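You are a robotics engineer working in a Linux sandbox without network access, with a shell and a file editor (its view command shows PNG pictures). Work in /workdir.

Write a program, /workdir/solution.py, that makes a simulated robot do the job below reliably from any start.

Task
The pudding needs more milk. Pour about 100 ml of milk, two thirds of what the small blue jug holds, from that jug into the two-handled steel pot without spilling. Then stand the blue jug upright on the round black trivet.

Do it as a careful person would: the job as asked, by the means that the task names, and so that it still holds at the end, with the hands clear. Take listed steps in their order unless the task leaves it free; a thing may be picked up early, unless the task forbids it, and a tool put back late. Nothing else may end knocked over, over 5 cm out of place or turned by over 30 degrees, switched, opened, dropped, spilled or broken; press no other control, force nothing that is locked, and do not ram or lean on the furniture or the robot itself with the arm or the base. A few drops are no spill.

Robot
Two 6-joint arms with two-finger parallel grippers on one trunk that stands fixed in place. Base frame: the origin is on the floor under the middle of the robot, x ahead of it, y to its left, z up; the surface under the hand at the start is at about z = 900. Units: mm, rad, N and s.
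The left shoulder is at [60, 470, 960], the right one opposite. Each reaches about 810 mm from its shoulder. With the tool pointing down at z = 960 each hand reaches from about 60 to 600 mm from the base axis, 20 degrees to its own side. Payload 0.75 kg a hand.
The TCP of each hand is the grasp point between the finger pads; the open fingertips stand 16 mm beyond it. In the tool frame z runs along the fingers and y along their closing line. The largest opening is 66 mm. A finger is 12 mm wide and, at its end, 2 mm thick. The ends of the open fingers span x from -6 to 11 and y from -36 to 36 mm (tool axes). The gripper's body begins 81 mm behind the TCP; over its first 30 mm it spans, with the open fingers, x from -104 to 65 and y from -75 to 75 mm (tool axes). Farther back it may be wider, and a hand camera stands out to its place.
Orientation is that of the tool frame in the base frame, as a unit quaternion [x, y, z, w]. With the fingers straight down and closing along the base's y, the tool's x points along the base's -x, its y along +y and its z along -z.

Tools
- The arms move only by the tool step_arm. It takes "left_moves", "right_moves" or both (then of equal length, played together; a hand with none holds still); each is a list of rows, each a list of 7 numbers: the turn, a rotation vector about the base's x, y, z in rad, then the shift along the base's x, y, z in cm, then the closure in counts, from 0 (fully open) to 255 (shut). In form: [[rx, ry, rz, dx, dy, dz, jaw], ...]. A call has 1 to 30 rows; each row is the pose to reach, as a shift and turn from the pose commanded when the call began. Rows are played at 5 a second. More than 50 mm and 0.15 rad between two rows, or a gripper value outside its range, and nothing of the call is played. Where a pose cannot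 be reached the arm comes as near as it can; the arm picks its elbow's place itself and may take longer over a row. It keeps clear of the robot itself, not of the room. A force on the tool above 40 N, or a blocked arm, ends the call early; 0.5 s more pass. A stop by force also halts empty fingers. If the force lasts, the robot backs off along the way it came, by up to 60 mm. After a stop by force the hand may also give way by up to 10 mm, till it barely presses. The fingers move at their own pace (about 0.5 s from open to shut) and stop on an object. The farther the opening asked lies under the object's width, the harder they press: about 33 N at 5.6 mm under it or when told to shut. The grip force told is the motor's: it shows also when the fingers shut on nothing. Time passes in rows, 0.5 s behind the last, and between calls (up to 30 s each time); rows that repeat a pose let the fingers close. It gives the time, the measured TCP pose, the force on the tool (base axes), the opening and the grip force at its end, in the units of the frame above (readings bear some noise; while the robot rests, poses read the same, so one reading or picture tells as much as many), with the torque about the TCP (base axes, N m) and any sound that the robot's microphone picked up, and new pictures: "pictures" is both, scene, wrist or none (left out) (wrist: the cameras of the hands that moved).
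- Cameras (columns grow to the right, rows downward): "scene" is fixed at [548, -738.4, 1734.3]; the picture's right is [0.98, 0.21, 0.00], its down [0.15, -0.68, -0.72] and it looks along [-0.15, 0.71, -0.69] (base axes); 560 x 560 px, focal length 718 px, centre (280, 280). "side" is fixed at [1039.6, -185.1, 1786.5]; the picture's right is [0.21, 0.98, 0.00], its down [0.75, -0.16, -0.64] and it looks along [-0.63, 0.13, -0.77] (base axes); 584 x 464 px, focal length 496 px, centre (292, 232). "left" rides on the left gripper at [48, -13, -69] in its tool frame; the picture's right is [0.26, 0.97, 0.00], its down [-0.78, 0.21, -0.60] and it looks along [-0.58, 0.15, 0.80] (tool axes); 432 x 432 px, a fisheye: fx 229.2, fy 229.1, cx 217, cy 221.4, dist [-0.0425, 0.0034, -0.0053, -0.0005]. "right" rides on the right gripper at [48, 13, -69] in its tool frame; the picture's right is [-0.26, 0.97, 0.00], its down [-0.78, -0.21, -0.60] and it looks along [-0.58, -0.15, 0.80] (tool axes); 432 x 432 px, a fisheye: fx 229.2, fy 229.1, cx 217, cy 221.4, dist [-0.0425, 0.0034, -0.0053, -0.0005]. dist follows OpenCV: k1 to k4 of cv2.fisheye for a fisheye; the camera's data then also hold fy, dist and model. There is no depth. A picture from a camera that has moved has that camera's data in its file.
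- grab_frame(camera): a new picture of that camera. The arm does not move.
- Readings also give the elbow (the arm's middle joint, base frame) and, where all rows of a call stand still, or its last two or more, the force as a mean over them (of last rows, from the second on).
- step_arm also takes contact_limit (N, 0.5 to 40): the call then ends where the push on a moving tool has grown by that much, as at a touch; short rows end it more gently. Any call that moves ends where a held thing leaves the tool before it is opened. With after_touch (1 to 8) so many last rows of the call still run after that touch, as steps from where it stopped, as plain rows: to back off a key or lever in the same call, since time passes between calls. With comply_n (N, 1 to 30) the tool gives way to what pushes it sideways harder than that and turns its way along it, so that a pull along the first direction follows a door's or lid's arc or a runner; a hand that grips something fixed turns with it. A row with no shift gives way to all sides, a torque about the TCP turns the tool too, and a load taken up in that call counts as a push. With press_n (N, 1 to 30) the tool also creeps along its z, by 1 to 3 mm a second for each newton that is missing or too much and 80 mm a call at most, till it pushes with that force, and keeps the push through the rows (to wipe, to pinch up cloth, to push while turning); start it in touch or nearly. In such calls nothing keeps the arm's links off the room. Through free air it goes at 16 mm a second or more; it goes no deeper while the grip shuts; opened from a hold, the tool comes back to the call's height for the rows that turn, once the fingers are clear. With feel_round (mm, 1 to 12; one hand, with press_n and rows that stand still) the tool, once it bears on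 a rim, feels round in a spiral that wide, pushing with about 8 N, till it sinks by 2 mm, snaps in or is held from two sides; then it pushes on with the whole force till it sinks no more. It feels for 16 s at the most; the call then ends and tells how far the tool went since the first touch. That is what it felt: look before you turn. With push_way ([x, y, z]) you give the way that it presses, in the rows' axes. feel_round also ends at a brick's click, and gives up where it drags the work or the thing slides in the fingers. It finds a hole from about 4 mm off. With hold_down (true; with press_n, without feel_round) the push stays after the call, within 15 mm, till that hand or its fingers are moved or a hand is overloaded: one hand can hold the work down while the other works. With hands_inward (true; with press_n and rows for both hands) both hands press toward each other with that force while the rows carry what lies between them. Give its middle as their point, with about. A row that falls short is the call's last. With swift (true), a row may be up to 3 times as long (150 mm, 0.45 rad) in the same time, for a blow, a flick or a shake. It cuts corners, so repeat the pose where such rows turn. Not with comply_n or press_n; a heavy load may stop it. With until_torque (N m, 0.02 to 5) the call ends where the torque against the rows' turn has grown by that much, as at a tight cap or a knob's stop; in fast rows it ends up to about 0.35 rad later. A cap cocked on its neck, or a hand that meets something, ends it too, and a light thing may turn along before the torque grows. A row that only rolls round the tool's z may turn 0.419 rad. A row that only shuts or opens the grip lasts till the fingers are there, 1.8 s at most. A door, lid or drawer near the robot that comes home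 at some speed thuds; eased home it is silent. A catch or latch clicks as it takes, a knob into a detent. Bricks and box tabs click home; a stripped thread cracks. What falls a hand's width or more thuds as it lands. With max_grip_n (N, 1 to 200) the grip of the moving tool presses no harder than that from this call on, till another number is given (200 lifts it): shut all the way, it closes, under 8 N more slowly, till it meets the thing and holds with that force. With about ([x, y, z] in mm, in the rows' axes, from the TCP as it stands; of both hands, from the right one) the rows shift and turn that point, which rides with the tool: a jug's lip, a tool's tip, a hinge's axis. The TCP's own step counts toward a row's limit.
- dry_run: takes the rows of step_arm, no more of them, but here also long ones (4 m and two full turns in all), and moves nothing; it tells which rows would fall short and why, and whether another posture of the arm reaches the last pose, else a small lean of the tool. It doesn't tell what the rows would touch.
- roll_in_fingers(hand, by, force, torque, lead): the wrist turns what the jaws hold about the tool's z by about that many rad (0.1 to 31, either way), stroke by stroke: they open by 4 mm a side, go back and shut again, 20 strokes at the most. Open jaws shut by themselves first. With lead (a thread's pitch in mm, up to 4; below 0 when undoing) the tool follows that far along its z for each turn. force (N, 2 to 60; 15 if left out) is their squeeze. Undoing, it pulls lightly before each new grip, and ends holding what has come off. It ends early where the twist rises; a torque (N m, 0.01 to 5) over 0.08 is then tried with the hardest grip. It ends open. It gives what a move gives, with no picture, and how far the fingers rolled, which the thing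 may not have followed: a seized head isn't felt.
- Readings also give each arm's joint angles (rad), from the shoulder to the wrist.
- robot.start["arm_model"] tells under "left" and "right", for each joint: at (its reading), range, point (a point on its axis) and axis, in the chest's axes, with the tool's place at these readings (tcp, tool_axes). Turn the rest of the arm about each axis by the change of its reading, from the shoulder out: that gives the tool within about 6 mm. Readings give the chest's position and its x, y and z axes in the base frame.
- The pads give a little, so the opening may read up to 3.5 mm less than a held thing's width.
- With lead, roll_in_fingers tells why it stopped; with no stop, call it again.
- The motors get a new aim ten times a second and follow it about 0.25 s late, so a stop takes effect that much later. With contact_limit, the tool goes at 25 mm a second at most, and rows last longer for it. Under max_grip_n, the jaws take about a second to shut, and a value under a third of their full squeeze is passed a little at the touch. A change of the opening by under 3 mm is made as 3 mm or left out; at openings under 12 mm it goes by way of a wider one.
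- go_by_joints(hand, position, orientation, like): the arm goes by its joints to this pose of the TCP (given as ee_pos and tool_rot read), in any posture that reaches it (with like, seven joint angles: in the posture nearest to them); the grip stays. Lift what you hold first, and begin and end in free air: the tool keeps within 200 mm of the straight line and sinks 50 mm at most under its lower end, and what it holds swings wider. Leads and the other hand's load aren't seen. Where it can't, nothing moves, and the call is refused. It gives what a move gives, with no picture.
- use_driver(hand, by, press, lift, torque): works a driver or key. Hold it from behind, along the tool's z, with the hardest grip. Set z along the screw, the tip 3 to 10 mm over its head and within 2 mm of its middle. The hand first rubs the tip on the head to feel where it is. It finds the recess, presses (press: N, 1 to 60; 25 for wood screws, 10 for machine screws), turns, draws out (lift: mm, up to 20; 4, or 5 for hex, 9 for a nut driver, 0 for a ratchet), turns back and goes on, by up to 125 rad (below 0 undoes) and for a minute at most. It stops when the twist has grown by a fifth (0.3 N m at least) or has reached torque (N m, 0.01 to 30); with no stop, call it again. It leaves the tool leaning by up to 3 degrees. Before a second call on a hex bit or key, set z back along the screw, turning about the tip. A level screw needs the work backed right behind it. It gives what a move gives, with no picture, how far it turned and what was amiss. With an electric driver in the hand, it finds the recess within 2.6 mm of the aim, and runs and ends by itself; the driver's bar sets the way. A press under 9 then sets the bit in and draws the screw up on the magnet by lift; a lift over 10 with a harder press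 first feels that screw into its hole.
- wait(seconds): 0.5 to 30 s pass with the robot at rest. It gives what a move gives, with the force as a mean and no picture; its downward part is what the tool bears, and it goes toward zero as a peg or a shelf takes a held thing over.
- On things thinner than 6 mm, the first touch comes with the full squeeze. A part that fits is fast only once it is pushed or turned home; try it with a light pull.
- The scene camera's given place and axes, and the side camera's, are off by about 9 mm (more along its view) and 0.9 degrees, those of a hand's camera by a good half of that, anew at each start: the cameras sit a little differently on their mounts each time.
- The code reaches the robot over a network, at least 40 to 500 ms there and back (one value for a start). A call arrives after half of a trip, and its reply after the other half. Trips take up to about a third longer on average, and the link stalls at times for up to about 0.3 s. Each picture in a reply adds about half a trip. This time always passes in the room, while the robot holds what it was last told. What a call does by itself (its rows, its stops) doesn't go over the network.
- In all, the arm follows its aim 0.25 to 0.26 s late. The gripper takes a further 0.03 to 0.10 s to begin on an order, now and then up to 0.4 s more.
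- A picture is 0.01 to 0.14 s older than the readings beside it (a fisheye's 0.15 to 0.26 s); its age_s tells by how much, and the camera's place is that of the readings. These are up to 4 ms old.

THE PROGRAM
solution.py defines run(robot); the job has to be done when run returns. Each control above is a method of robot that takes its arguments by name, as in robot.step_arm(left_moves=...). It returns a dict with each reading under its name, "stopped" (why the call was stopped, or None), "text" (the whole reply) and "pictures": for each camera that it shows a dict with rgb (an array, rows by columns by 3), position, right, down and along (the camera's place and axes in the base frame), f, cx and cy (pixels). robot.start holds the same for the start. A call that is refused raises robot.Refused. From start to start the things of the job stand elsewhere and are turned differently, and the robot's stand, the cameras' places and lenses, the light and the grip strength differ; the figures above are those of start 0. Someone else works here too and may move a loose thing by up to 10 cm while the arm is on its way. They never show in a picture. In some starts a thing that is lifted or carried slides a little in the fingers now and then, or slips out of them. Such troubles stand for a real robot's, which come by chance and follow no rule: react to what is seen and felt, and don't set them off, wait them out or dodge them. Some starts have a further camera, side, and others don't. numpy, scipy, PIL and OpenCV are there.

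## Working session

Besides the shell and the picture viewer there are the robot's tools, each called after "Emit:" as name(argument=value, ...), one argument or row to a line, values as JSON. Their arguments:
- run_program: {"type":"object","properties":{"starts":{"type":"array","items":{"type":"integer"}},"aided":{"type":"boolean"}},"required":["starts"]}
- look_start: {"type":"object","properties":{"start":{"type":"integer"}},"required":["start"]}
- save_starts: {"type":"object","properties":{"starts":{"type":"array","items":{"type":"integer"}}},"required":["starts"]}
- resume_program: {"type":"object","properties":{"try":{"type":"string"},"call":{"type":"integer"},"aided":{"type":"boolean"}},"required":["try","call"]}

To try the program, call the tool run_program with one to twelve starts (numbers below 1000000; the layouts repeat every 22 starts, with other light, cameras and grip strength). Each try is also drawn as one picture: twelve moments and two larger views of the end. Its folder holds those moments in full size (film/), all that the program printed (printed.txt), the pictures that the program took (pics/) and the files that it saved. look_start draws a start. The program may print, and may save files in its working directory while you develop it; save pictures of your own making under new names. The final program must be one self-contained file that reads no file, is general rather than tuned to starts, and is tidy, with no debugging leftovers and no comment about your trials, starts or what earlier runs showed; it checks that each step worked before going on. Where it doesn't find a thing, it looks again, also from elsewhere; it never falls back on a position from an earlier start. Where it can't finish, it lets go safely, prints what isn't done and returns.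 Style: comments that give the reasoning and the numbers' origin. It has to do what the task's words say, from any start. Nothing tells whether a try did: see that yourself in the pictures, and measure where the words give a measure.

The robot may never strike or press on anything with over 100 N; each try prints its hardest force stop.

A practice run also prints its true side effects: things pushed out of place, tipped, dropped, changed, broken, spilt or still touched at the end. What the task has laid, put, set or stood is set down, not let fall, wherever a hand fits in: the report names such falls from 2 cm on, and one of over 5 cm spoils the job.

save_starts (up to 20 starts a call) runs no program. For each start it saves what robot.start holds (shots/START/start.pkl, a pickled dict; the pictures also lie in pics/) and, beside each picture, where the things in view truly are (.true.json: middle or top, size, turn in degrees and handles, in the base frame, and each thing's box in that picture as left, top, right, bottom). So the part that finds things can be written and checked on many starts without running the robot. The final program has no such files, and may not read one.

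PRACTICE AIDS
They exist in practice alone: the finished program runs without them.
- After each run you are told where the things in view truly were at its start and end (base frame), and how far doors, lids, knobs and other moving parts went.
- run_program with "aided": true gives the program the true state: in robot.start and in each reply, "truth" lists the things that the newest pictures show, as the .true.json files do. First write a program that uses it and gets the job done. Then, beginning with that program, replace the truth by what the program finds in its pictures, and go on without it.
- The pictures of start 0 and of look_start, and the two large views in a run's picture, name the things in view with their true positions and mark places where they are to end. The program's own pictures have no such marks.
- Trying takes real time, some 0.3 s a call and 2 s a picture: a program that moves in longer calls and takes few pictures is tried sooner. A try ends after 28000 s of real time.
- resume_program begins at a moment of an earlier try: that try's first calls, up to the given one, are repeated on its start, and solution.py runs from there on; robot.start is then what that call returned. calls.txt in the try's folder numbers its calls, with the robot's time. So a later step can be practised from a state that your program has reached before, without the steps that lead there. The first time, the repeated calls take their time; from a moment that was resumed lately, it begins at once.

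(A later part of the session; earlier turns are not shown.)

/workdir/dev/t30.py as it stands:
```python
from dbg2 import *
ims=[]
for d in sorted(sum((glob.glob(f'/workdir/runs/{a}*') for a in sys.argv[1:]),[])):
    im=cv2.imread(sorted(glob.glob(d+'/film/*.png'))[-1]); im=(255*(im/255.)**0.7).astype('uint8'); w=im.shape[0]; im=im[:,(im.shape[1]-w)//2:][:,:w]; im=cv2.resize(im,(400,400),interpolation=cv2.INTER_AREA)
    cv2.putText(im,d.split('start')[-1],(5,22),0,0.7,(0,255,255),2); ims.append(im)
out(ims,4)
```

View /workdir/dev/end040.png

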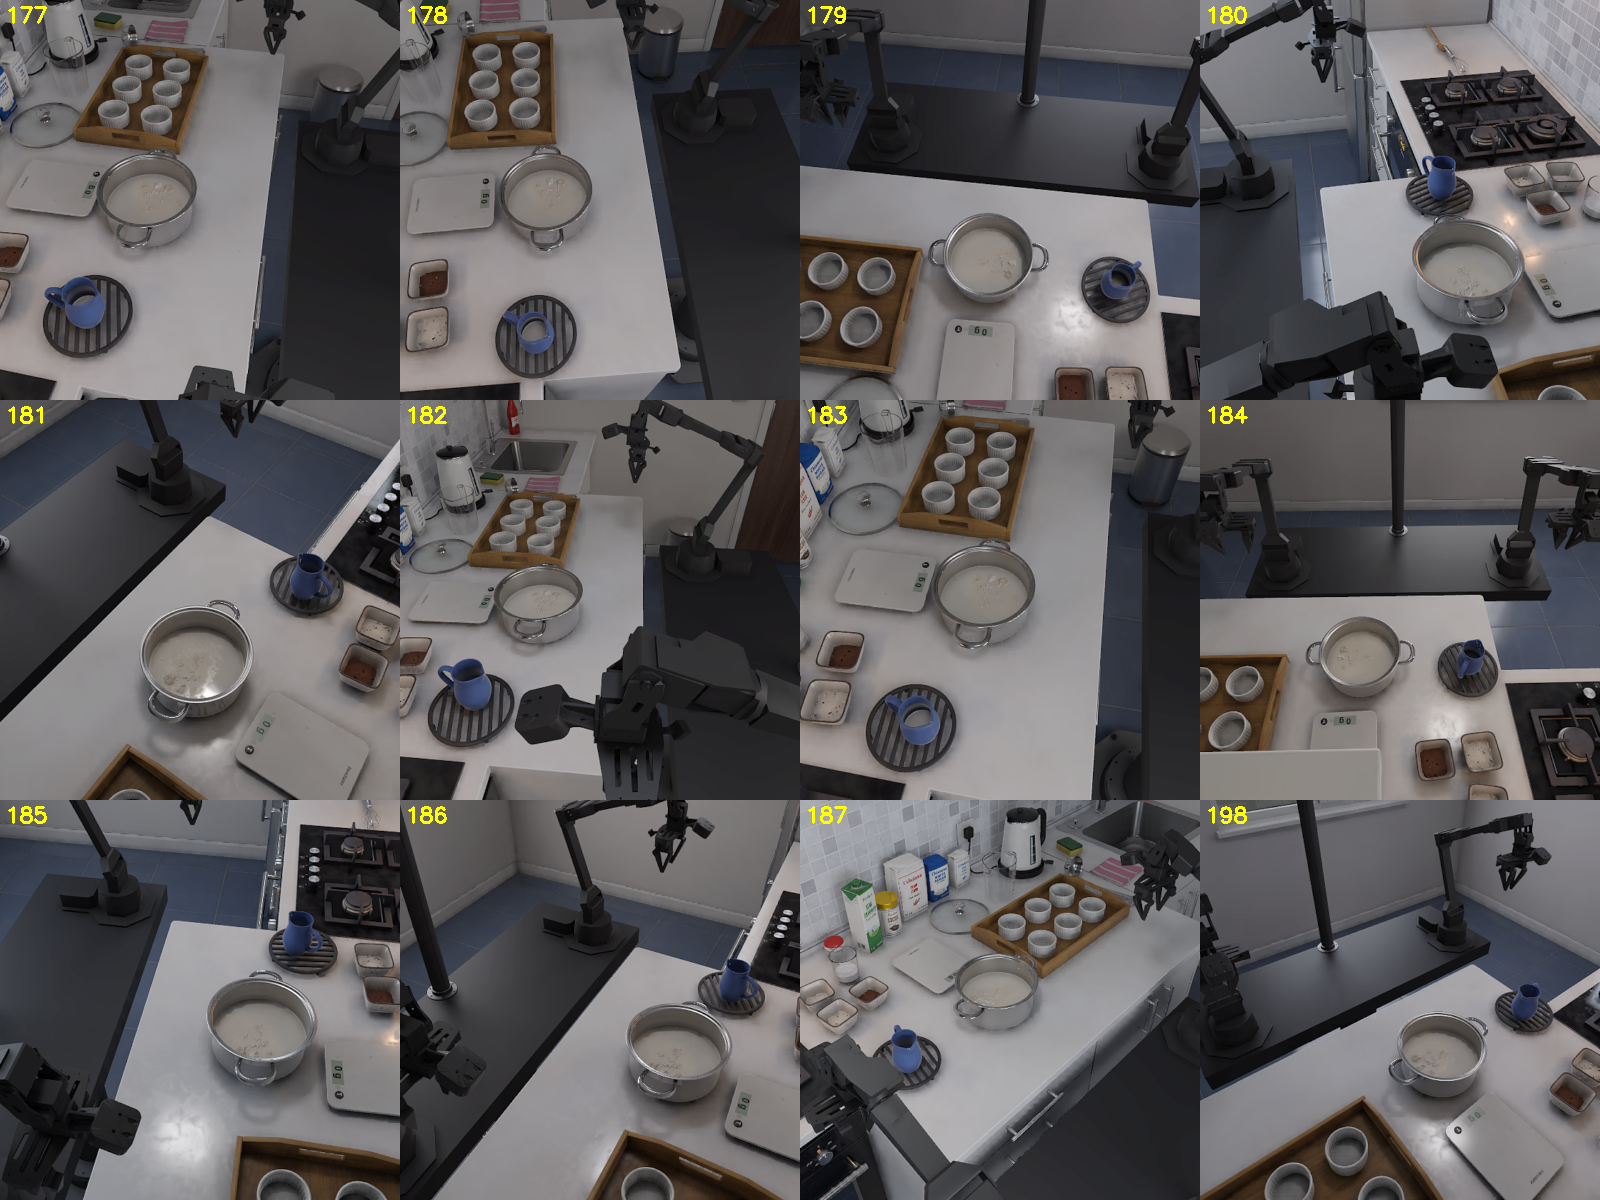

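View /workdir/dev/milk040.png

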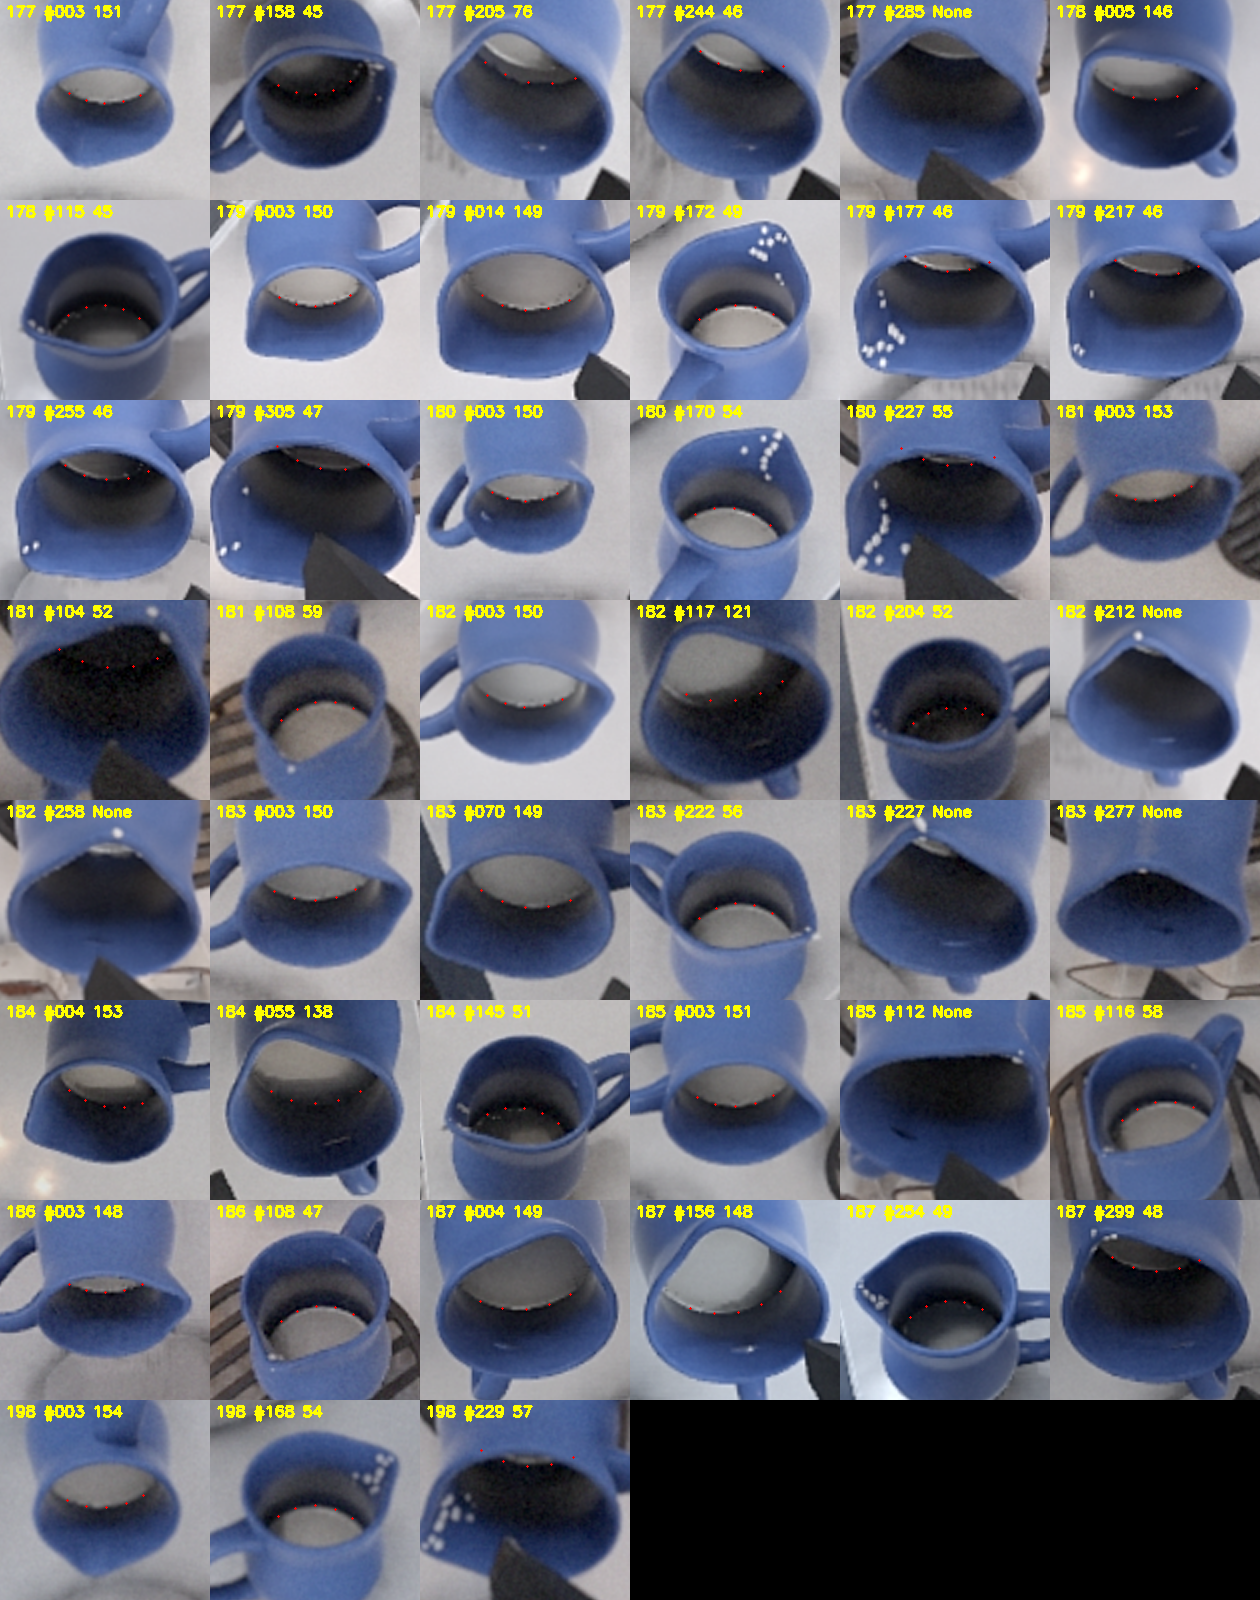

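Emit:
run_program(
  starts=[188,189,190,191,192,193,194,195,196,197,205,211],
)

```text
start 188: the program ran to its end; ended at 314 s after 201 calls; force stops 0; side effects: none; picture: runs/041_start188/film.png
truly, at the start (base frame, mm): milk jug middle [377.0, 150.0, 950.0], turned -86.0 degrees; steel pot middle [532.0, -85.0, 951.0], turned 89.0 degrees; trivet top [605.0, 209.0, 918.0], turned -94.0 degrees; ramekin middle [597.0, -445.0, 932.0], turned -90.0 degrees; ramekin middle [597.0, -575.0, 932.0], turned -53.0 degrees; trivet middle [605.0, 209.0, 909.0], turned -94.0 degrees; ramekin middle [597.0, -705.0, 932.0], turned -16.0 degrees; wooden tray middle [662.0, -575.0, 931.0], turned -90.0 degrees
truly, at the end (base frame, mm): milk jug middle [622.0, 185.0, 968.0], turned -15.0 degrees; steel pot middle [532.0, -85.0, 951.0], turned 89.0 degrees; trivet top [605.0, 209.0, 918.0], turned -94.0 degrees; ramekin middle [597.0, -445.0, 932.0], turned -90.0 degrees; ramekin middle [597.0, -575.0, 932.0], turned -53.0 degrees; front right knob middle [643.0, 517.0, 921.0], turned to 0.0 degrees (shut 0.0, open 160.0); back right knob middle [643.0, 570.0, 921.0], turned to 0.0 degrees (shut 0.0, open 160.0); ramekin middle [597.0, -705.0, 932.0], turned -16.0 degrees
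truly, parts that move: top baking drawer unit drawer slides from 0 (shut) to 470 (open) mm: 0 at the start, 0 to 0 on the way, 0 at the end; oven temperature dial turns from 0 (shut) to 260 (open) degrees: 0 at the start, 0 to 0 on the way, 0 at the end; front right knob turns from 0 (shut) to 160 (open) degrees: 0 at the start, 0 to 0 on the way, 0 at the end; back right knob turns from 0 (shut) to 160 (open) degrees: 0 at the start, 0 to 0 on the way, 0 at the end; back left knob turns from 0 (shut) to 160 (open) degrees: 0 at the start, 0 to 0 on the way, 0 at the end; second baking drawer unit drawer slides from 0 (shut) to 470 (open) mm: 0 at the start, 0 to 0 on the way, 0 at the end; kitchen scale tare button slides from 0 (shut) to 2 (open) mm: -0 at the start, -0 to -0 on the way, -0 at the end; front left knob turns from 0 (shut) to 160 (open) degrees: 0 at the start, 0 to 0 on the way, 0 at the end
Done: about 108 of 100 ml are poured.
Done: the jug stands upright on the trivet.

start 189: the program ran to its end; ended at 374 s after 212 calls; force stops 0; side effects: none; picture: runs/041_start189/film.png
truly, at the start (base frame, mm): milk jug middle [404.0, 173.0, 950.0], turned -144.0 degrees; steel pot middle [580.0, -70.0, 951.0], turned -90.0 degrees; trivet top [642.0, 197.0, 918.0], turned -94.0 degrees; ramekin middle [647.0, -525.0, 932.0], turned -53.0 degrees; ramekin middle [647.0, -395.0, 932.0], turned -90.0 degrees
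truly, at the end (base frame, mm): milk jug middle [631.0, 196.0, 968.0], turned -29.0 degrees; steel pot middle [580.0, -70.0, 951.0], turned -90.0 degrees; trivet top [642.0, 197.0, 918.0], turned -94.0 degrees; ramekin middle [647.0, -525.0, 932.0], turned -53.0 degrees; ramekin middle [647.0, -395.0, 932.0], turned -90.0 degrees
truly, parts that move: top baking drawer unit drawer slides from 0 (shut) to 470 (open) mm: 0 at the start, 0 to 0 on the way, 0 at the end; oven temperature dial turns from 0 (shut) to 260 (open) degrees: 0 at the start, 0 to 0 on the way, 0 at the end; second baking drawer unit drawer slides from 0 (shut) to 470 (open) mm: 0 at the start, 0 to 0 on the way, 0 at the end; kitchen scale tare button slides from 0 (shut) to 2 (open) mm: -0 at the start, -0 to -0 on the way, -0 at the end; front right knob turns from 0 (shut) to 160 (open) degrees: 0 at the start, 0 to 0 on the way, 0 at the end; back right knob turns from 0 (shut) to 160 (open) degrees: 0 at the start, 0 to 0 on the way, 0 at the end; back left knob turns from 0 (shut) to 160 (open) degrees: 0 at the start, 0 to 0 on the way, 0 at the end
Done: about 90 of 100 ml are poured.
Done: the jug stands upright on the trivet.

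start 190: the program ran to its end; ended at 346 s after 207 calls; force stops 0; side effects: none; picture: runs/041_start190/film.png
truly, at the start (base frame, mm): milk jug middle [345.0, 129.0, 950.0], turned -84.0 degrees; steel pot middle [530.0, -120.0, 951.0], turned -90.0 degrees; trivet top [556.0, 227.0, 918.0], turned -90.0 degrees; ramekin middle [597.0, -445.0, 932.0], turned -90.0 degrees; ramekin middle [597.0, -575.0, 932.0], turned -53.0 degrees; trivet middle [556.0, 227.0, 909.0], turned -90.0 degrees; ramekin middle [597.0, -705.0, 932.0], turned -16.0 degrees; wooden tray middle [662.0, -575.0, 931.0], turned -90.0 degrees
truly, at the end (base frame, mm): milk jug middle [581.0, 198.0, 968.0], turned -5.0 degrees; steel pot middle [530.0, -120.0, 951.0], turned -90.0 degrees; trivet top [556.0, 227.0, 918.0], turned -90.0 degrees; ramekin middle [597.0, -445.0, 932.0], turned -90.0 degrees; ramekin middle [597.0, -575.0, 932.0], turned -53.0 degrees; front right knob middle [643.0, 517.0, 921.0], turned to 0.0 degrees (shut 0.0, open 160.0); oven temperature dial middle [535.0, 431.0, 808.0], turned to 0.0 degrees (shut 0.0, open 260.0); trivet middle [556.0, 227.0, 909.0], turned -90.0 degrees
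truly, parts that move: top baking drawer unit drawer slides from 0 (shut) to 470 (open) mm: 0 at the start, 0 to 0 on the way, 0 at the end; front right knob turns from 0 (shut) to 160 (open) degrees: 0 at the start, 0 to 0 on the way, 0 at the end; oven temperature dial turns from 0 (shut) to 260 (open) degrees: 0 at the start, 0 to 0 on the way, 0 at the end; second baking drawer unit drawer slides from 0 (shut) to 470 (open) mm: 0 at the start, 0 to 0 on the way, 0 at the end; back right knob turns from 0 (shut) to 160 (open) degrees: 0 at the start, 0 to 0 on the way, 0 at the end; back left knob turns from 0 (shut) to 160 (open) degrees: 0 at the start, 0 to 0 on the way, 0 at the end; kitchen scale tare button slides from 0 (shut) to 2 (open) mm: -0 at the start, -0 to -0 on the way, -0 at the end; front left knob turns from 0 (shut) to 160 (open) degrees: 0 at the start, 0 to 0 on the way, 0 at the end
Done: about 98 of 100 ml are poured.
Done: the jug stands upright on the trivet.

start 191: the program ran to its end; ended at 158 s after 96 calls; force stops 0; side effects: none; picture: runs/041_start191/film.png
truly, at the start (base frame, mm): milk jug middle [370.0, 233.0, 950.0], turned -103.0 degrees; steel pot middle [530.0, -20.0, 951.0], turned -90.0 degrees; trivet top [598.0, 275.0, 918.0], turned 97.0 degrees; ramekin middle [597.0, -475.0, 932.0], turned -53.0 degrees; ramekin middle [597.0, -345.0, 932.0], turned -90.0 degrees; ramekin middle [597.0, -605.0, 932.0], turned -16.0 degrees; trivet middle [598.0, 275.0, 909.0], turned 97.0 degrees; wooden tray middle [662.0, -475.0, 931.0], turned -90.0 degrees
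truly, at the end (base frame, mm): milk jug middle [600.0, 268.0, 968.0], turned -33.0 degrees; steel pot middle [530.0, -20.0, 951.0], turned -90.0 degrees; trivet top [598.0, 275.0, 918.0], turned 97.0 degrees; ramekin middle [597.0, -475.0, 932.0], turned -53.0 degrees; ramekin middle [597.0, -345.0, 932.0], turned -90.0 degrees; ramekin middle [597.0, -605.0, 932.0], turned -16.0 degrees; oven temperature dial middle [535.0, 531.0, 808.0], turned to 0.0 degrees (shut 0.0, open 260.0); trivet middle [598.0, 275.0, 909.0], turned 97.0 degrees; front right knob middle [643.0, 617.0, 921.0], turned to 0.0 degrees (shut 0.0, open 160.0); wooden tray middle [662.0, -475.0, 931.0], turned -90.0 degrees
truly, parts that move: top baking drawer unit drawer slides from 0 (shut) to 470 (open) mm: 0 at the start, 0 to 0 on the way, 0 at the end; oven temperature dial turns from 0 (shut) to 260 (open) degrees: 0 at the start, 0 to 0 on the way, 0 at the end; front right knob turns from 0 (shut) to 160 (open) degrees: 0 at the start, 0 to 0 on the way, 0 at the end; second baking drawer unit drawer slides from 0 (shut) to 470 (open) mm: 0 at the start, 0 to 0 on the way, 0 at the end; kitchen scale tare button slides from 0 (shut) to 2 (open) mm: -0 at the start, -0 to -0 on the way, -0 at the end; back right knob turns from 0 (shut) to 160 (open) degrees: 0 at the start, 0 to 0 on the way, 0 at the end; back left knob turns from 0 (shut) to 160 (open) degrees: 0 at the start, 0 to 0 on the way, 0 at the end
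Done: about 98 of 100 ml are poured.
Done: the jug stands upright on the trivet.

start 192: the program ran to its end; ended at 367 s after 244 calls; force stops 0; side effects: none; picture: runs/041_start192/film.png
truly, at the start (base frame, mm): milk jug middle [306.0, 164.0, 950.0], turned -72.0 degrees; steel pot middle [522.0, -106.0, 951.0], turned -89.0 degrees; trivet top [512.0, 241.0, 918.0], turned -101.0 degrees; trivet middle [512.0, 241.0, 909.0], turned -101.0 degrees; ramekin middle [597.0, -525.0, 932.0], turned -53.0 degrees; ramekin middle [597.0, -395.0, 932.0], turned -90.0 degrees; ramekin middle [597.0, -655.0, 932.0], turned -16.0 degrees; wooden tray middle [662.0, -525.0, 931.0], turned -90.0 degrees
truly, at the end (base frame, mm): milk jug middle [502.0, 249.0, 968.0], turned 134.0 degrees; steel pot middle [522.0, -106.0, 951.0], turned -89.0 degrees; ramekin middle [597.0, -525.0, 932.0], turned -53.0 degrees; ramekin middle [597.0, -395.0, 932.0], turned -90.0 degrees; trivet middle [512.0, 241.0, 909.0], turned -101.0 degrees; ramekin middle [597.0, -655.0, 932.0], turned -16.0 degrees; oven temperature dial middle [535.0, 481.0, 808.0], turned to 0.0 degrees (shut 0.0, open 260.0); front right knob middle [643.0, 567.0, 921.0], turned to 0.0 degrees (shut 0.0, open 160.0)
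truly, parts that move: top baking drawer unit drawer slides from 0 (shut) to 470 (open) mm: 0 at the start, 0 to 0 on the way, 0 at the end; oven temperature dial turns from 0 (shut) to 260 (open) degrees: 0 at the start, 0 to 0 on the way, 0 at the end; front right knob turns from 0 (shut) to 160 (open) degrees: 0 at the start, 0 to 0 on the way, 0 at the end; back right knob turns from 0 (shut) to 160 (open) degrees: 0 at the start, 0 to 0 on the way, 0 at the end; second baking drawer unit drawer slides from 0 (shut) to 470 (open) mm: 0 at the start, 0 to 0 on the way, 0 at the end; kitchen scale tare button slides from 0 (shut) to 2 (open) mm: -0 at the start, -0 to -0 on the way, -0 at the end; back left knob turns from 0 (shut) to 160 (open) degrees: 0 at the start, 0 to 0 on the way, 0 at the end
The jug has slid in the fingers and needs a new grip.
Done: about 98 of 100 ml are poured.
Done: the jug stands upright on the trivet.

start 193: the program ran to its end; ended at 406 s after 279 calls; force stops 0; side effects: none; picture: runs/041_start193/film.png
truly, at the start (base frame, mm): milk jug middle [353.0, 198.0, 950.0], turned 34.0 degrees; steel pot middle [530.0, -70.0, 951.0], turned -90.0 degrees; trivet top [591.0, 221.0, 918.0], turned -61.0 degrees; ramekin middle [597.0, -525.0, 932.0], turned -53.0 degrees; ramekin middle [597.0, -395.0, 932.0], turned -90.0 degrees; trivet middle [591.0, 221.0, 909.0], turned -61.0 degrees; ramekin middle [597.0, -655.0, 932.0], turned -16.0 degrees; wooden tray middle [662.0, -525.0, 931.0], turned -90.0 degrees
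truly, at the end (base frame, mm): milk jug middle [595.0, 213.0, 968.0], turned -3.0 degrees; steel pot middle [530.0, -70.0, 951.0], turned -90.0 degrees; ramekin middle [597.0, -525.0, 932.0], turned -53.0 degrees; ramekin middle [597.0, -395.0, 932.0], turned -90.0 degrees; ramekin middle [597.0, -655.0, 932.0], turned -16.0 degrees; oven temperature dial middle [535.0, 481.0, 808.0], turned to 0.0 degrees (shut 0.0, open 260.0); front right knob middle [643.0, 567.0, 921.0], turned to 0.0 degrees (shut 0.0, open 160.0)
truly, parts that move: top baking drawer unit drawer slides from 0 (shut) to 470 (open) mm: 0 at the start, 0 to 0 on the way, 0 at the end; oven temperature dial turns from 0 (shut) to 260 (open) degrees: 0 at the start, 0 to 0 on the way, 0 at the end; front right knob turns from 0 (shut) to 160 (open) degrees: 0 at the start, 0 to 0 on the way, 0 at the end; back right knob turns from 0 (shut) to 160 (open) degrees: 0 at the start, 0 to 0 on the way, 0 at the end; second baking drawer unit drawer slides from 0 (shut) to 470 (open) mm: 0 at the start, 0 to 0 on the way, 0 at the end; kitchen scale tare button slides from 0 (shut) to 2 (open) mm: -0 at the start, -0 to -0 on the way, -0 at the end; back left knob turns from 0 (shut) to 160 (open) degrees: 0 at the start, 0 to 0 on the way, 0 at the end
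The jug has slid in the fingers and needs a new grip.
The jug has slid in the fingers and needs a new grip.
The jug has slid in the fingers and needs a new grip.
Done: about 103 of 100 ml are poured.
Done: the jug stands upright on the trivet.

start 194: the program ran to its end; ended at 216 s after 139 calls; force stops 0; side effects: none; picture: runs/041_start194/film.png
truly, at the start (base frame, mm): milk jug middle [370.0, 75.0, 950.0], turned -128.0 degrees; steel pot middle [580.0, -20.0, 951.0], turned -90.0 degrees; trivet top [657.0, 282.0, 918.0], turned 102.0 degrees; ramekin middle [647.0, -475.0, 932.0], turned -53.0 degrees; ramekin middle [647.0, -345.0, 932.0], turned -90.0 degrees; ramekin middle [647.0, -605.0, 932.0], turned -16.0 degrees
truly, at the end (base frame, mm): milk jug middle [651.0, 276.0, 968.0], turned -21.0 degrees; steel pot middle [580.0, -20.0, 951.0], turned -90.0 degrees; trivet top [657.0, 282.0, 918.0], turned 102.0 degrees; ramekin middle [647.0, -475.0, 932.0], turned -53.0 degrees; ramekin middle [647.0, -345.0, 932.0], turned -90.0 degrees; ramekin middle [647.0, -605.0, 932.0], turned -16.0 degrees
truly, parts that move: top baking drawer unit drawer slides from 0 (shut) to 470 (open) mm: 0 at the start, 0 to 0 on the way, 0 at the end; second baking drawer unit drawer slides from 0 (shut) to 470 (open) mm: 0 at the start, 0 to 0 on the way, 0 at the end; kitchen scale tare button slides from 0 (shut) to 2 (open) mm: -0 at the start, -0 to -0 on the way, -0 at the end; oven temperature dial turns from 0 (shut) to 260 (open) degrees: 0 at the start, 0 to 0 on the way, 0 at the end; front right knob turns from 0 (shut) to 160 (open) degrees: 0 at the start, 0 to 0 on the way, 0 at the end; back right knob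 turns from 0 (shut) to 160 (open) degrees: 0 at the start, 0 to 0 on the way, 0 at the end
Done: about 96 of 100 ml are poured.
Done: the jug stands upright on the trivet.

start 195: the program ran to its end; ended at 416 s after 198 calls; force stops 0; side effects: none; picture: runs/041_start195/film.png
truly, at the start (base frame, mm): milk jug middle [289.0, 269.0, 950.0], turned 85.0 degrees; steel pot middle [530.0, -70.0, 951.0], turned -90.0 degrees; trivet top [537.0, 268.0, 918.0], turned -102.0 degrees; ramekin middle [597.0, -525.0, 932.0], turned -53.0 degrees; ramekin middle [597.0, -395.0, 932.0], turned -90.0 degrees; trivet middle [537.0, 268.0, 909.0], turned -102.0 degrees; ramekin middle [597.0, -655.0, 932.0], turned -16.0 degrees; wooden tray middle [662.0, -525.0, 931.0], turned -90.0 degrees
truly, at the end (base frame, mm): milk jug middle [525.0, 272.0, 968.0], turned 138.0 degrees; steel pot middle [530.0, -70.0, 951.0], turned -90.0 degrees; ramekin middle [597.0, -525.0, 932.0], turned -53.0 degrees; ramekin middle [597.0, -395.0, 932.0], turned -90.0 degrees; trivet middle [537.0, 268.0, 909.0], turned -102.0 degrees; oven temperature dial middle [535.0, 481.0, 808.0], turned to 0.0 degrees (shut 0.0, open 260.0); ramekin middle [597.0, -655.0, 932.0], turned -16.0 degrees; front right knob middle [643.0, 567.0, 921.0], turned to 0.0 degrees (shut 0.0, open 160.0)
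truly, parts that move: oven temperature dial turns from 0 (shut) to 260 (open) degrees: 0 at the start, 0 to 0 on the way, 0 at the end; front right knob turns from 0 (shut) to 160 (open) degrees: 0 at the start, 0 to 0 on the way, 0 at the end; back right knob turns from 0 (shut) to 160 (open) degrees: 0 at the start, 0 to 0 on the way, 0 at the end; top baking drawer unit drawer slides from 0 (shut) to 470 (open) mm: 0 at the start, 0 to 0 on the way, 0 at the end; second baking drawer unit drawer slides from 0 (shut) to 470 (open) mm: 0 at the start, 0 to 0 on the way, 0 at the end; kitchen scale tare button slides from 0 (shut) to 2 (open) mm: -0 at the start, -0 to -0 on the way, -0 at the end
Done: about 97 of 100 ml are poured.
Done: the jug stands upright on the trivet.

start 196: the program ran to its end; ended at 410 s after 259 calls; force stops 0; side effects: none; picture: runs/041_start196/film.png
truly, at the start (base frame, mm): milk jug middle [366.0, 143.0, 950.0], turned 130.0 degrees; steel pot middle [530.0, -120.0, 951.0], turned -90.0 degrees; trivet top [596.0, 197.0, 918.0], turned 156.0 degrees; ramekin middle [597.0, -445.0, 932.0], turned -90.0 degrees; ramekin middle [597.0, -575.0, 932.0], turned -53.0 degrees; trivet middle [596.0, 197.0, 909.0], turned 156.0 degrees; ramekin middle [597.0, -705.0, 932.0], turned -16.0 degrees; wooden tray middle [662.0, -575.0, 931.0], turned -90.0 degrees
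truly, at the end (base frame, mm): milk jug middle [590.0, 213.0, 968.0], turned 1.0 degrees; steel pot middle [530.0, -120.0, 951.0], turned -90.0 degrees; trivet top [596.0, 197.0, 918.0], turned 156.0 degrees; ramekin middle [597.0, -445.0, 932.0], turned -90.0 degrees; ramekin middle [597.0, -575.0, 932.0], turned -53.0 degrees; front right knob middle [643.0, 517.0, 921.0], turned to 0.0 degrees (shut 0.0, open 160.0); oven temperature dial middle [535.0, 431.0, 808.0], turned to 0.0 degrees (shut 0.0, open 260.0); back right knob middle [643.0, 570.0, 921.0], turned to 0.0 degrees (shut 0.0, open 160.0)
truly, parts that move: top baking drawer unit drawer slides from 0 (shut) to 470 (open) mm: 0 at the start, 0 to 0 on the way, 0 at the end; oven temperature dial turns from 0 (shut) to 260 (open) degrees: 0 at the start, 0 to 0 on the way, 0 at the end; front right knob turns from 0 (shut) to 160 (open) degrees: 0 at the start, 0 to 0 on the way, 0 at the end; back right knob turns from 0 (shut) to 160 (open) degrees: 0 at the start, 0 to 0 on the way, 0 at the end; back left knob turns from 0 (shut) to 160 (open) degrees: 0 at the start, 0 to 0 on the way, 0 at the end; second baking drawer unit drawer slides from 0 (shut) to 470 (open) mm: 0 at the start, 0 to 0 on the way, 0 at the end; kitchen scale tare button slides from 0 (shut) to 2 (open) mm: -0 at the start, -0 to -0 on the way, -0 at the end; front left knob turns from 0 (shut) to 160 (open) degrees: 0 at the start, 0 to 0 on the way, 0 at the end
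The jug has slid in the fingers and needs a new grip.
The jug has slid in the fingers and needs a new grip.
Done: about 104 of 100 ml are poured.
Done: the jug stands upright on the trivet.

start 197: the program ran to its end; ended at 413 s after 246 calls; force stops 0; side effects: none; picture: runs/041_start197/film.png
truly, at the start (base frame, mm): milk jug middle [342.0, 76.0, 950.0], turned -74.0 degrees; steel pot middle [530.0, -70.0, 951.0], turned -90.0 degrees; trivet top [588.0, 245.0, 918.0], turned 24.0 degrees; ramekin middle [597.0, -525.0, 932.0], turned -53.0 degrees; ramekin middle [597.0, -395.0, 932.0], turned -90.0 degrees; trivet middle [588.0, 245.0, 909.0], turned 24.0 degrees; ramekin middle [597.0, -655.0, 932.0], turned -16.0 degrees; wooden tray middle [662.0, -525.0, 931.0], turned -90.0 degrees
truly, at the end (base frame, mm): milk jug middle [611.0, 227.0, 968.0], turned -2.0 degrees; steel pot middle [530.0, -70.0, 951.0], turned -90.0 degrees; trivet top [588.0, 245.0, 918.0], turned 24.0 degrees; ramekin middle [597.0, -525.0, 932.0], turned -53.0 degrees; ramekin middle [597.0, -395.0, 932.0], turned -90.0 degrees; ramekin middle [597.0, -655.0, 932.0], turned -16.0 degrees; oven temperature dial middle [535.0, 481.0, 808.0], turned to 0.0 degrees (shut 0.0, open 260.0); front right knob middle [643.0, 567.0, 921.0], turned to 0.0 degrees (shut 0.0, open 160.0); wooden tray middle [662.0, -525.0, 931.0], turned -90.0 degrees; back right knob middle [643.0, 620.0, 921.0], turned to 0.0 degrees (shut 0.0, open 160.0)
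truly, parts that move: top baking drawer unit drawer slides from 0 (shut) to 470 (open) mm: 0 at the start, 0 to 0 on the way, 0 at the end; oven temperature dial turns from 0 (shut) to 260 (open) degrees: 0 at the start, 0 to 0 on the way, 0 at the end; front right knob turns from 0 (shut) to 160 (open) degrees: 0 at the start, 0 to 0 on the way, 0 at the end; back right knob turns from 0 (shut) to 160 (open) degrees: 0 at the start, 0 to 0 on the way, 0 at the end; second baking drawer unit drawer slides from 0 (shut) to 470 (open) mm: 0 at the start, 0 to 0 on the way, 0 at the end; kitchen scale tare button slides from 0 (shut) to 2 (open) mm: -0 at the start, -0 to -0 on the way, -0 at the end; back left knob turns from 0 (shut) to 160 (open) degrees: 0 at the start, 0 to 0 on the way, 0 at the end
Done: about 101 of 100 ml are poured.
Done: the jug stands upright on the trivet.

start 205: the program ran to its end; ended at 366 s after 245 calls; force stops 0; side effects: none; picture: runs/041_start205/film.png
truly, at the start (base frame, mm): milk jug middle [445.0, 123.0, 950.0], turned -103.0 degrees; steel pot middle [580.0, -120.0, 951.0], turned -90.0 degrees; trivet top [665.0, 193.0, 918.0], turned -87.0 degrees; ramekin middle [647.0, -445.0, 932.0], turned -90.0 degrees; ramekin middle [647.0, -575.0, 932.0], turned -53.0 degrees
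truly, at the end (base frame, mm): milk jug middle [656.0, 195.0, 968.0], turned -26.0 degrees; steel pot middle [580.0, -120.0, 951.0], turned -90.0 degrees; trivet top [665.0, 193.0, 918.0], turned -87.0 degrees; ramekin middle [647.0, -445.0, 932.0], turned -90.0 degrees; ramekin middle [647.0, -575.0, 932.0], turned -53.0 degrees
truly, parts that move: top baking drawer unit drawer slides from 0 (shut) to 470 (open) mm: 0 at the start, 0 to 0 on the way, 0 at the end; oven temperature dial turns from 0 (shut) to 260 (open) degrees: 0 at the start, 0 to 0 on the way, 0 at the end; front right knob turns from 0 (shut) to 160 (open) degrees: 0 at the start, 0 to 0 on the way, 0 at the end; second baking drawer unit drawer slides from 0 (shut) to 470 (open) mm: 0 at the start, 0 to 0 on the way, 0 at the end; kitchen scale tare button slides from 0 (shut) to 2 (open) mm: -0 at the start, -0 to -0 on the way, -0 at the end; back right knob turns from 0 (shut) to 160 (open) degrees: 0 at the start, 0 to 0 on the way, 0 at the end; back left knob turns from 0 (shut) to 160 (open) degrees: 0 at the start, 0 to 0 on the way, 0 at the end; front left knob turns from 0 (shut) to 160 (open) degrees: 0 at the start, 0 to 0 on the way, 0 at the end
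Done: about 92 of 100 ml are poured.
Done: the jug stands upright on the trivet.

start 211: the program ran to its end; ended at 407 s after 268 calls; force stops 0; side effects: none; picture: runs/041_start211/film.png
truly, at the start (base frame, mm): milk jug middle [404.0, 173.0, 950.0], turned -144.0 degrees; steel pot middle [580.0, -70.0, 951.0], turned -90.0 degrees; trivet top [642.0, 197.0, 918.0], turned -94.0 degrees; ramekin middle [647.0, -525.0, 932.0], turned -53.0 degrees; ramekin middle [647.0, -395.0, 932.0], turned -90.0 degrees
truly, at the end (base frame, mm): milk jug middle [632.0, 187.0, 968.0], turned -32.0 degrees; steel pot middle [580.0, -70.0, 951.0], turned -90.0 degrees; trivet top [642.0, 197.0, 918.0], turned -94.0 degrees; ramekin middle [647.0, -525.0, 932.0], turned -53.0 degrees; ramekin middle [647.0, -395.0, 932.0], turned -90.0 degrees
truly, parts that move: top baking drawer unit drawer slides from 0 (shut) to 470 (open) mm: 0 at the start, 0 to 0 on the way, 0 at the end; oven temperature dial turns from 0 (shut) to 260 (open) degrees: 0 at the start, 0 to 0 on the way, 0 at the end; second baking drawer unit drawer slides from 0 (shut) to 470 (open) mm: 0 at the start, 0 to 0 on the way, 0 at the end; kitchen scale tare button slides from 0 (shut) to 2 (open) mm: -0 at the start, -0 to -0 on the way, -0 at the end; front right knob turns from 0 (shut) to 160 (open) degrees: 0 at the start, 0 to 0 on the way, 0 at the end; back right knob turns from 0 (shut) to 160 (open) degrees: 0 at the start, 0 to 0 on the way, 0 at the end; back left knob turns from 0 (shut) to 160 (open) degrees: 0 at the start, 0 to 0 on the way, 0 at the end
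The jug has slid in the fingers and needs a new grip.
The jug has slid in the fingers and needs a new grip.
Done: about 97 of 100 ml are poured.
Done: the jug stands upright on the trivet.
```

```bash
cd /workdir/dev && python t30.py 041 && cp out.png end041.png && python t29.py 041 && cp out.png milk041.png; md5sum ../solution.py final_v4.py
```

```text
041_start188 [('003', 151), ('164', 60), ('168', None), ('219', None)]
041_start189 [('177', 67), ('185', 61), ('237', None)]
041_start190 [('003', 151), ('172', 53), ('177', None), ('225', None)]
041_start191 [('003', 149), ('101', 48), ('105', 51)]
041_start192 [('003', 153), ('111', None), ('211', 55), ('263', 54)]
041_start193 [('003', 149), ('053', 149), ('095', 150), ('240', 46), ('246', None)]
041_start194 [('003', 148), ('056', 152), ('151', None), ('155', 52)]
041_start195 [('003', 149), ('015', 147), ('168', 52), ('219', None)]
041_start196 [('003', 149), ('059', 150), ('144', 147), ('237', 45), ('283', 48)]
041_start197 [('003', 150), ('116', 110), ('209', 48)]
041_start205 [('003', 150), ('207', 59), ('212', 60), ('266', None)]
041_start211 [('003', 153), ('052', None), ('147', 105), ('238', 63), ('245', 57), ('294', None)]
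876f3d639db86c24ada3ef2b1012ef61  ../solution.py
876f3d639db86c24ada3ef2b1012ef61  final_v4.py
```

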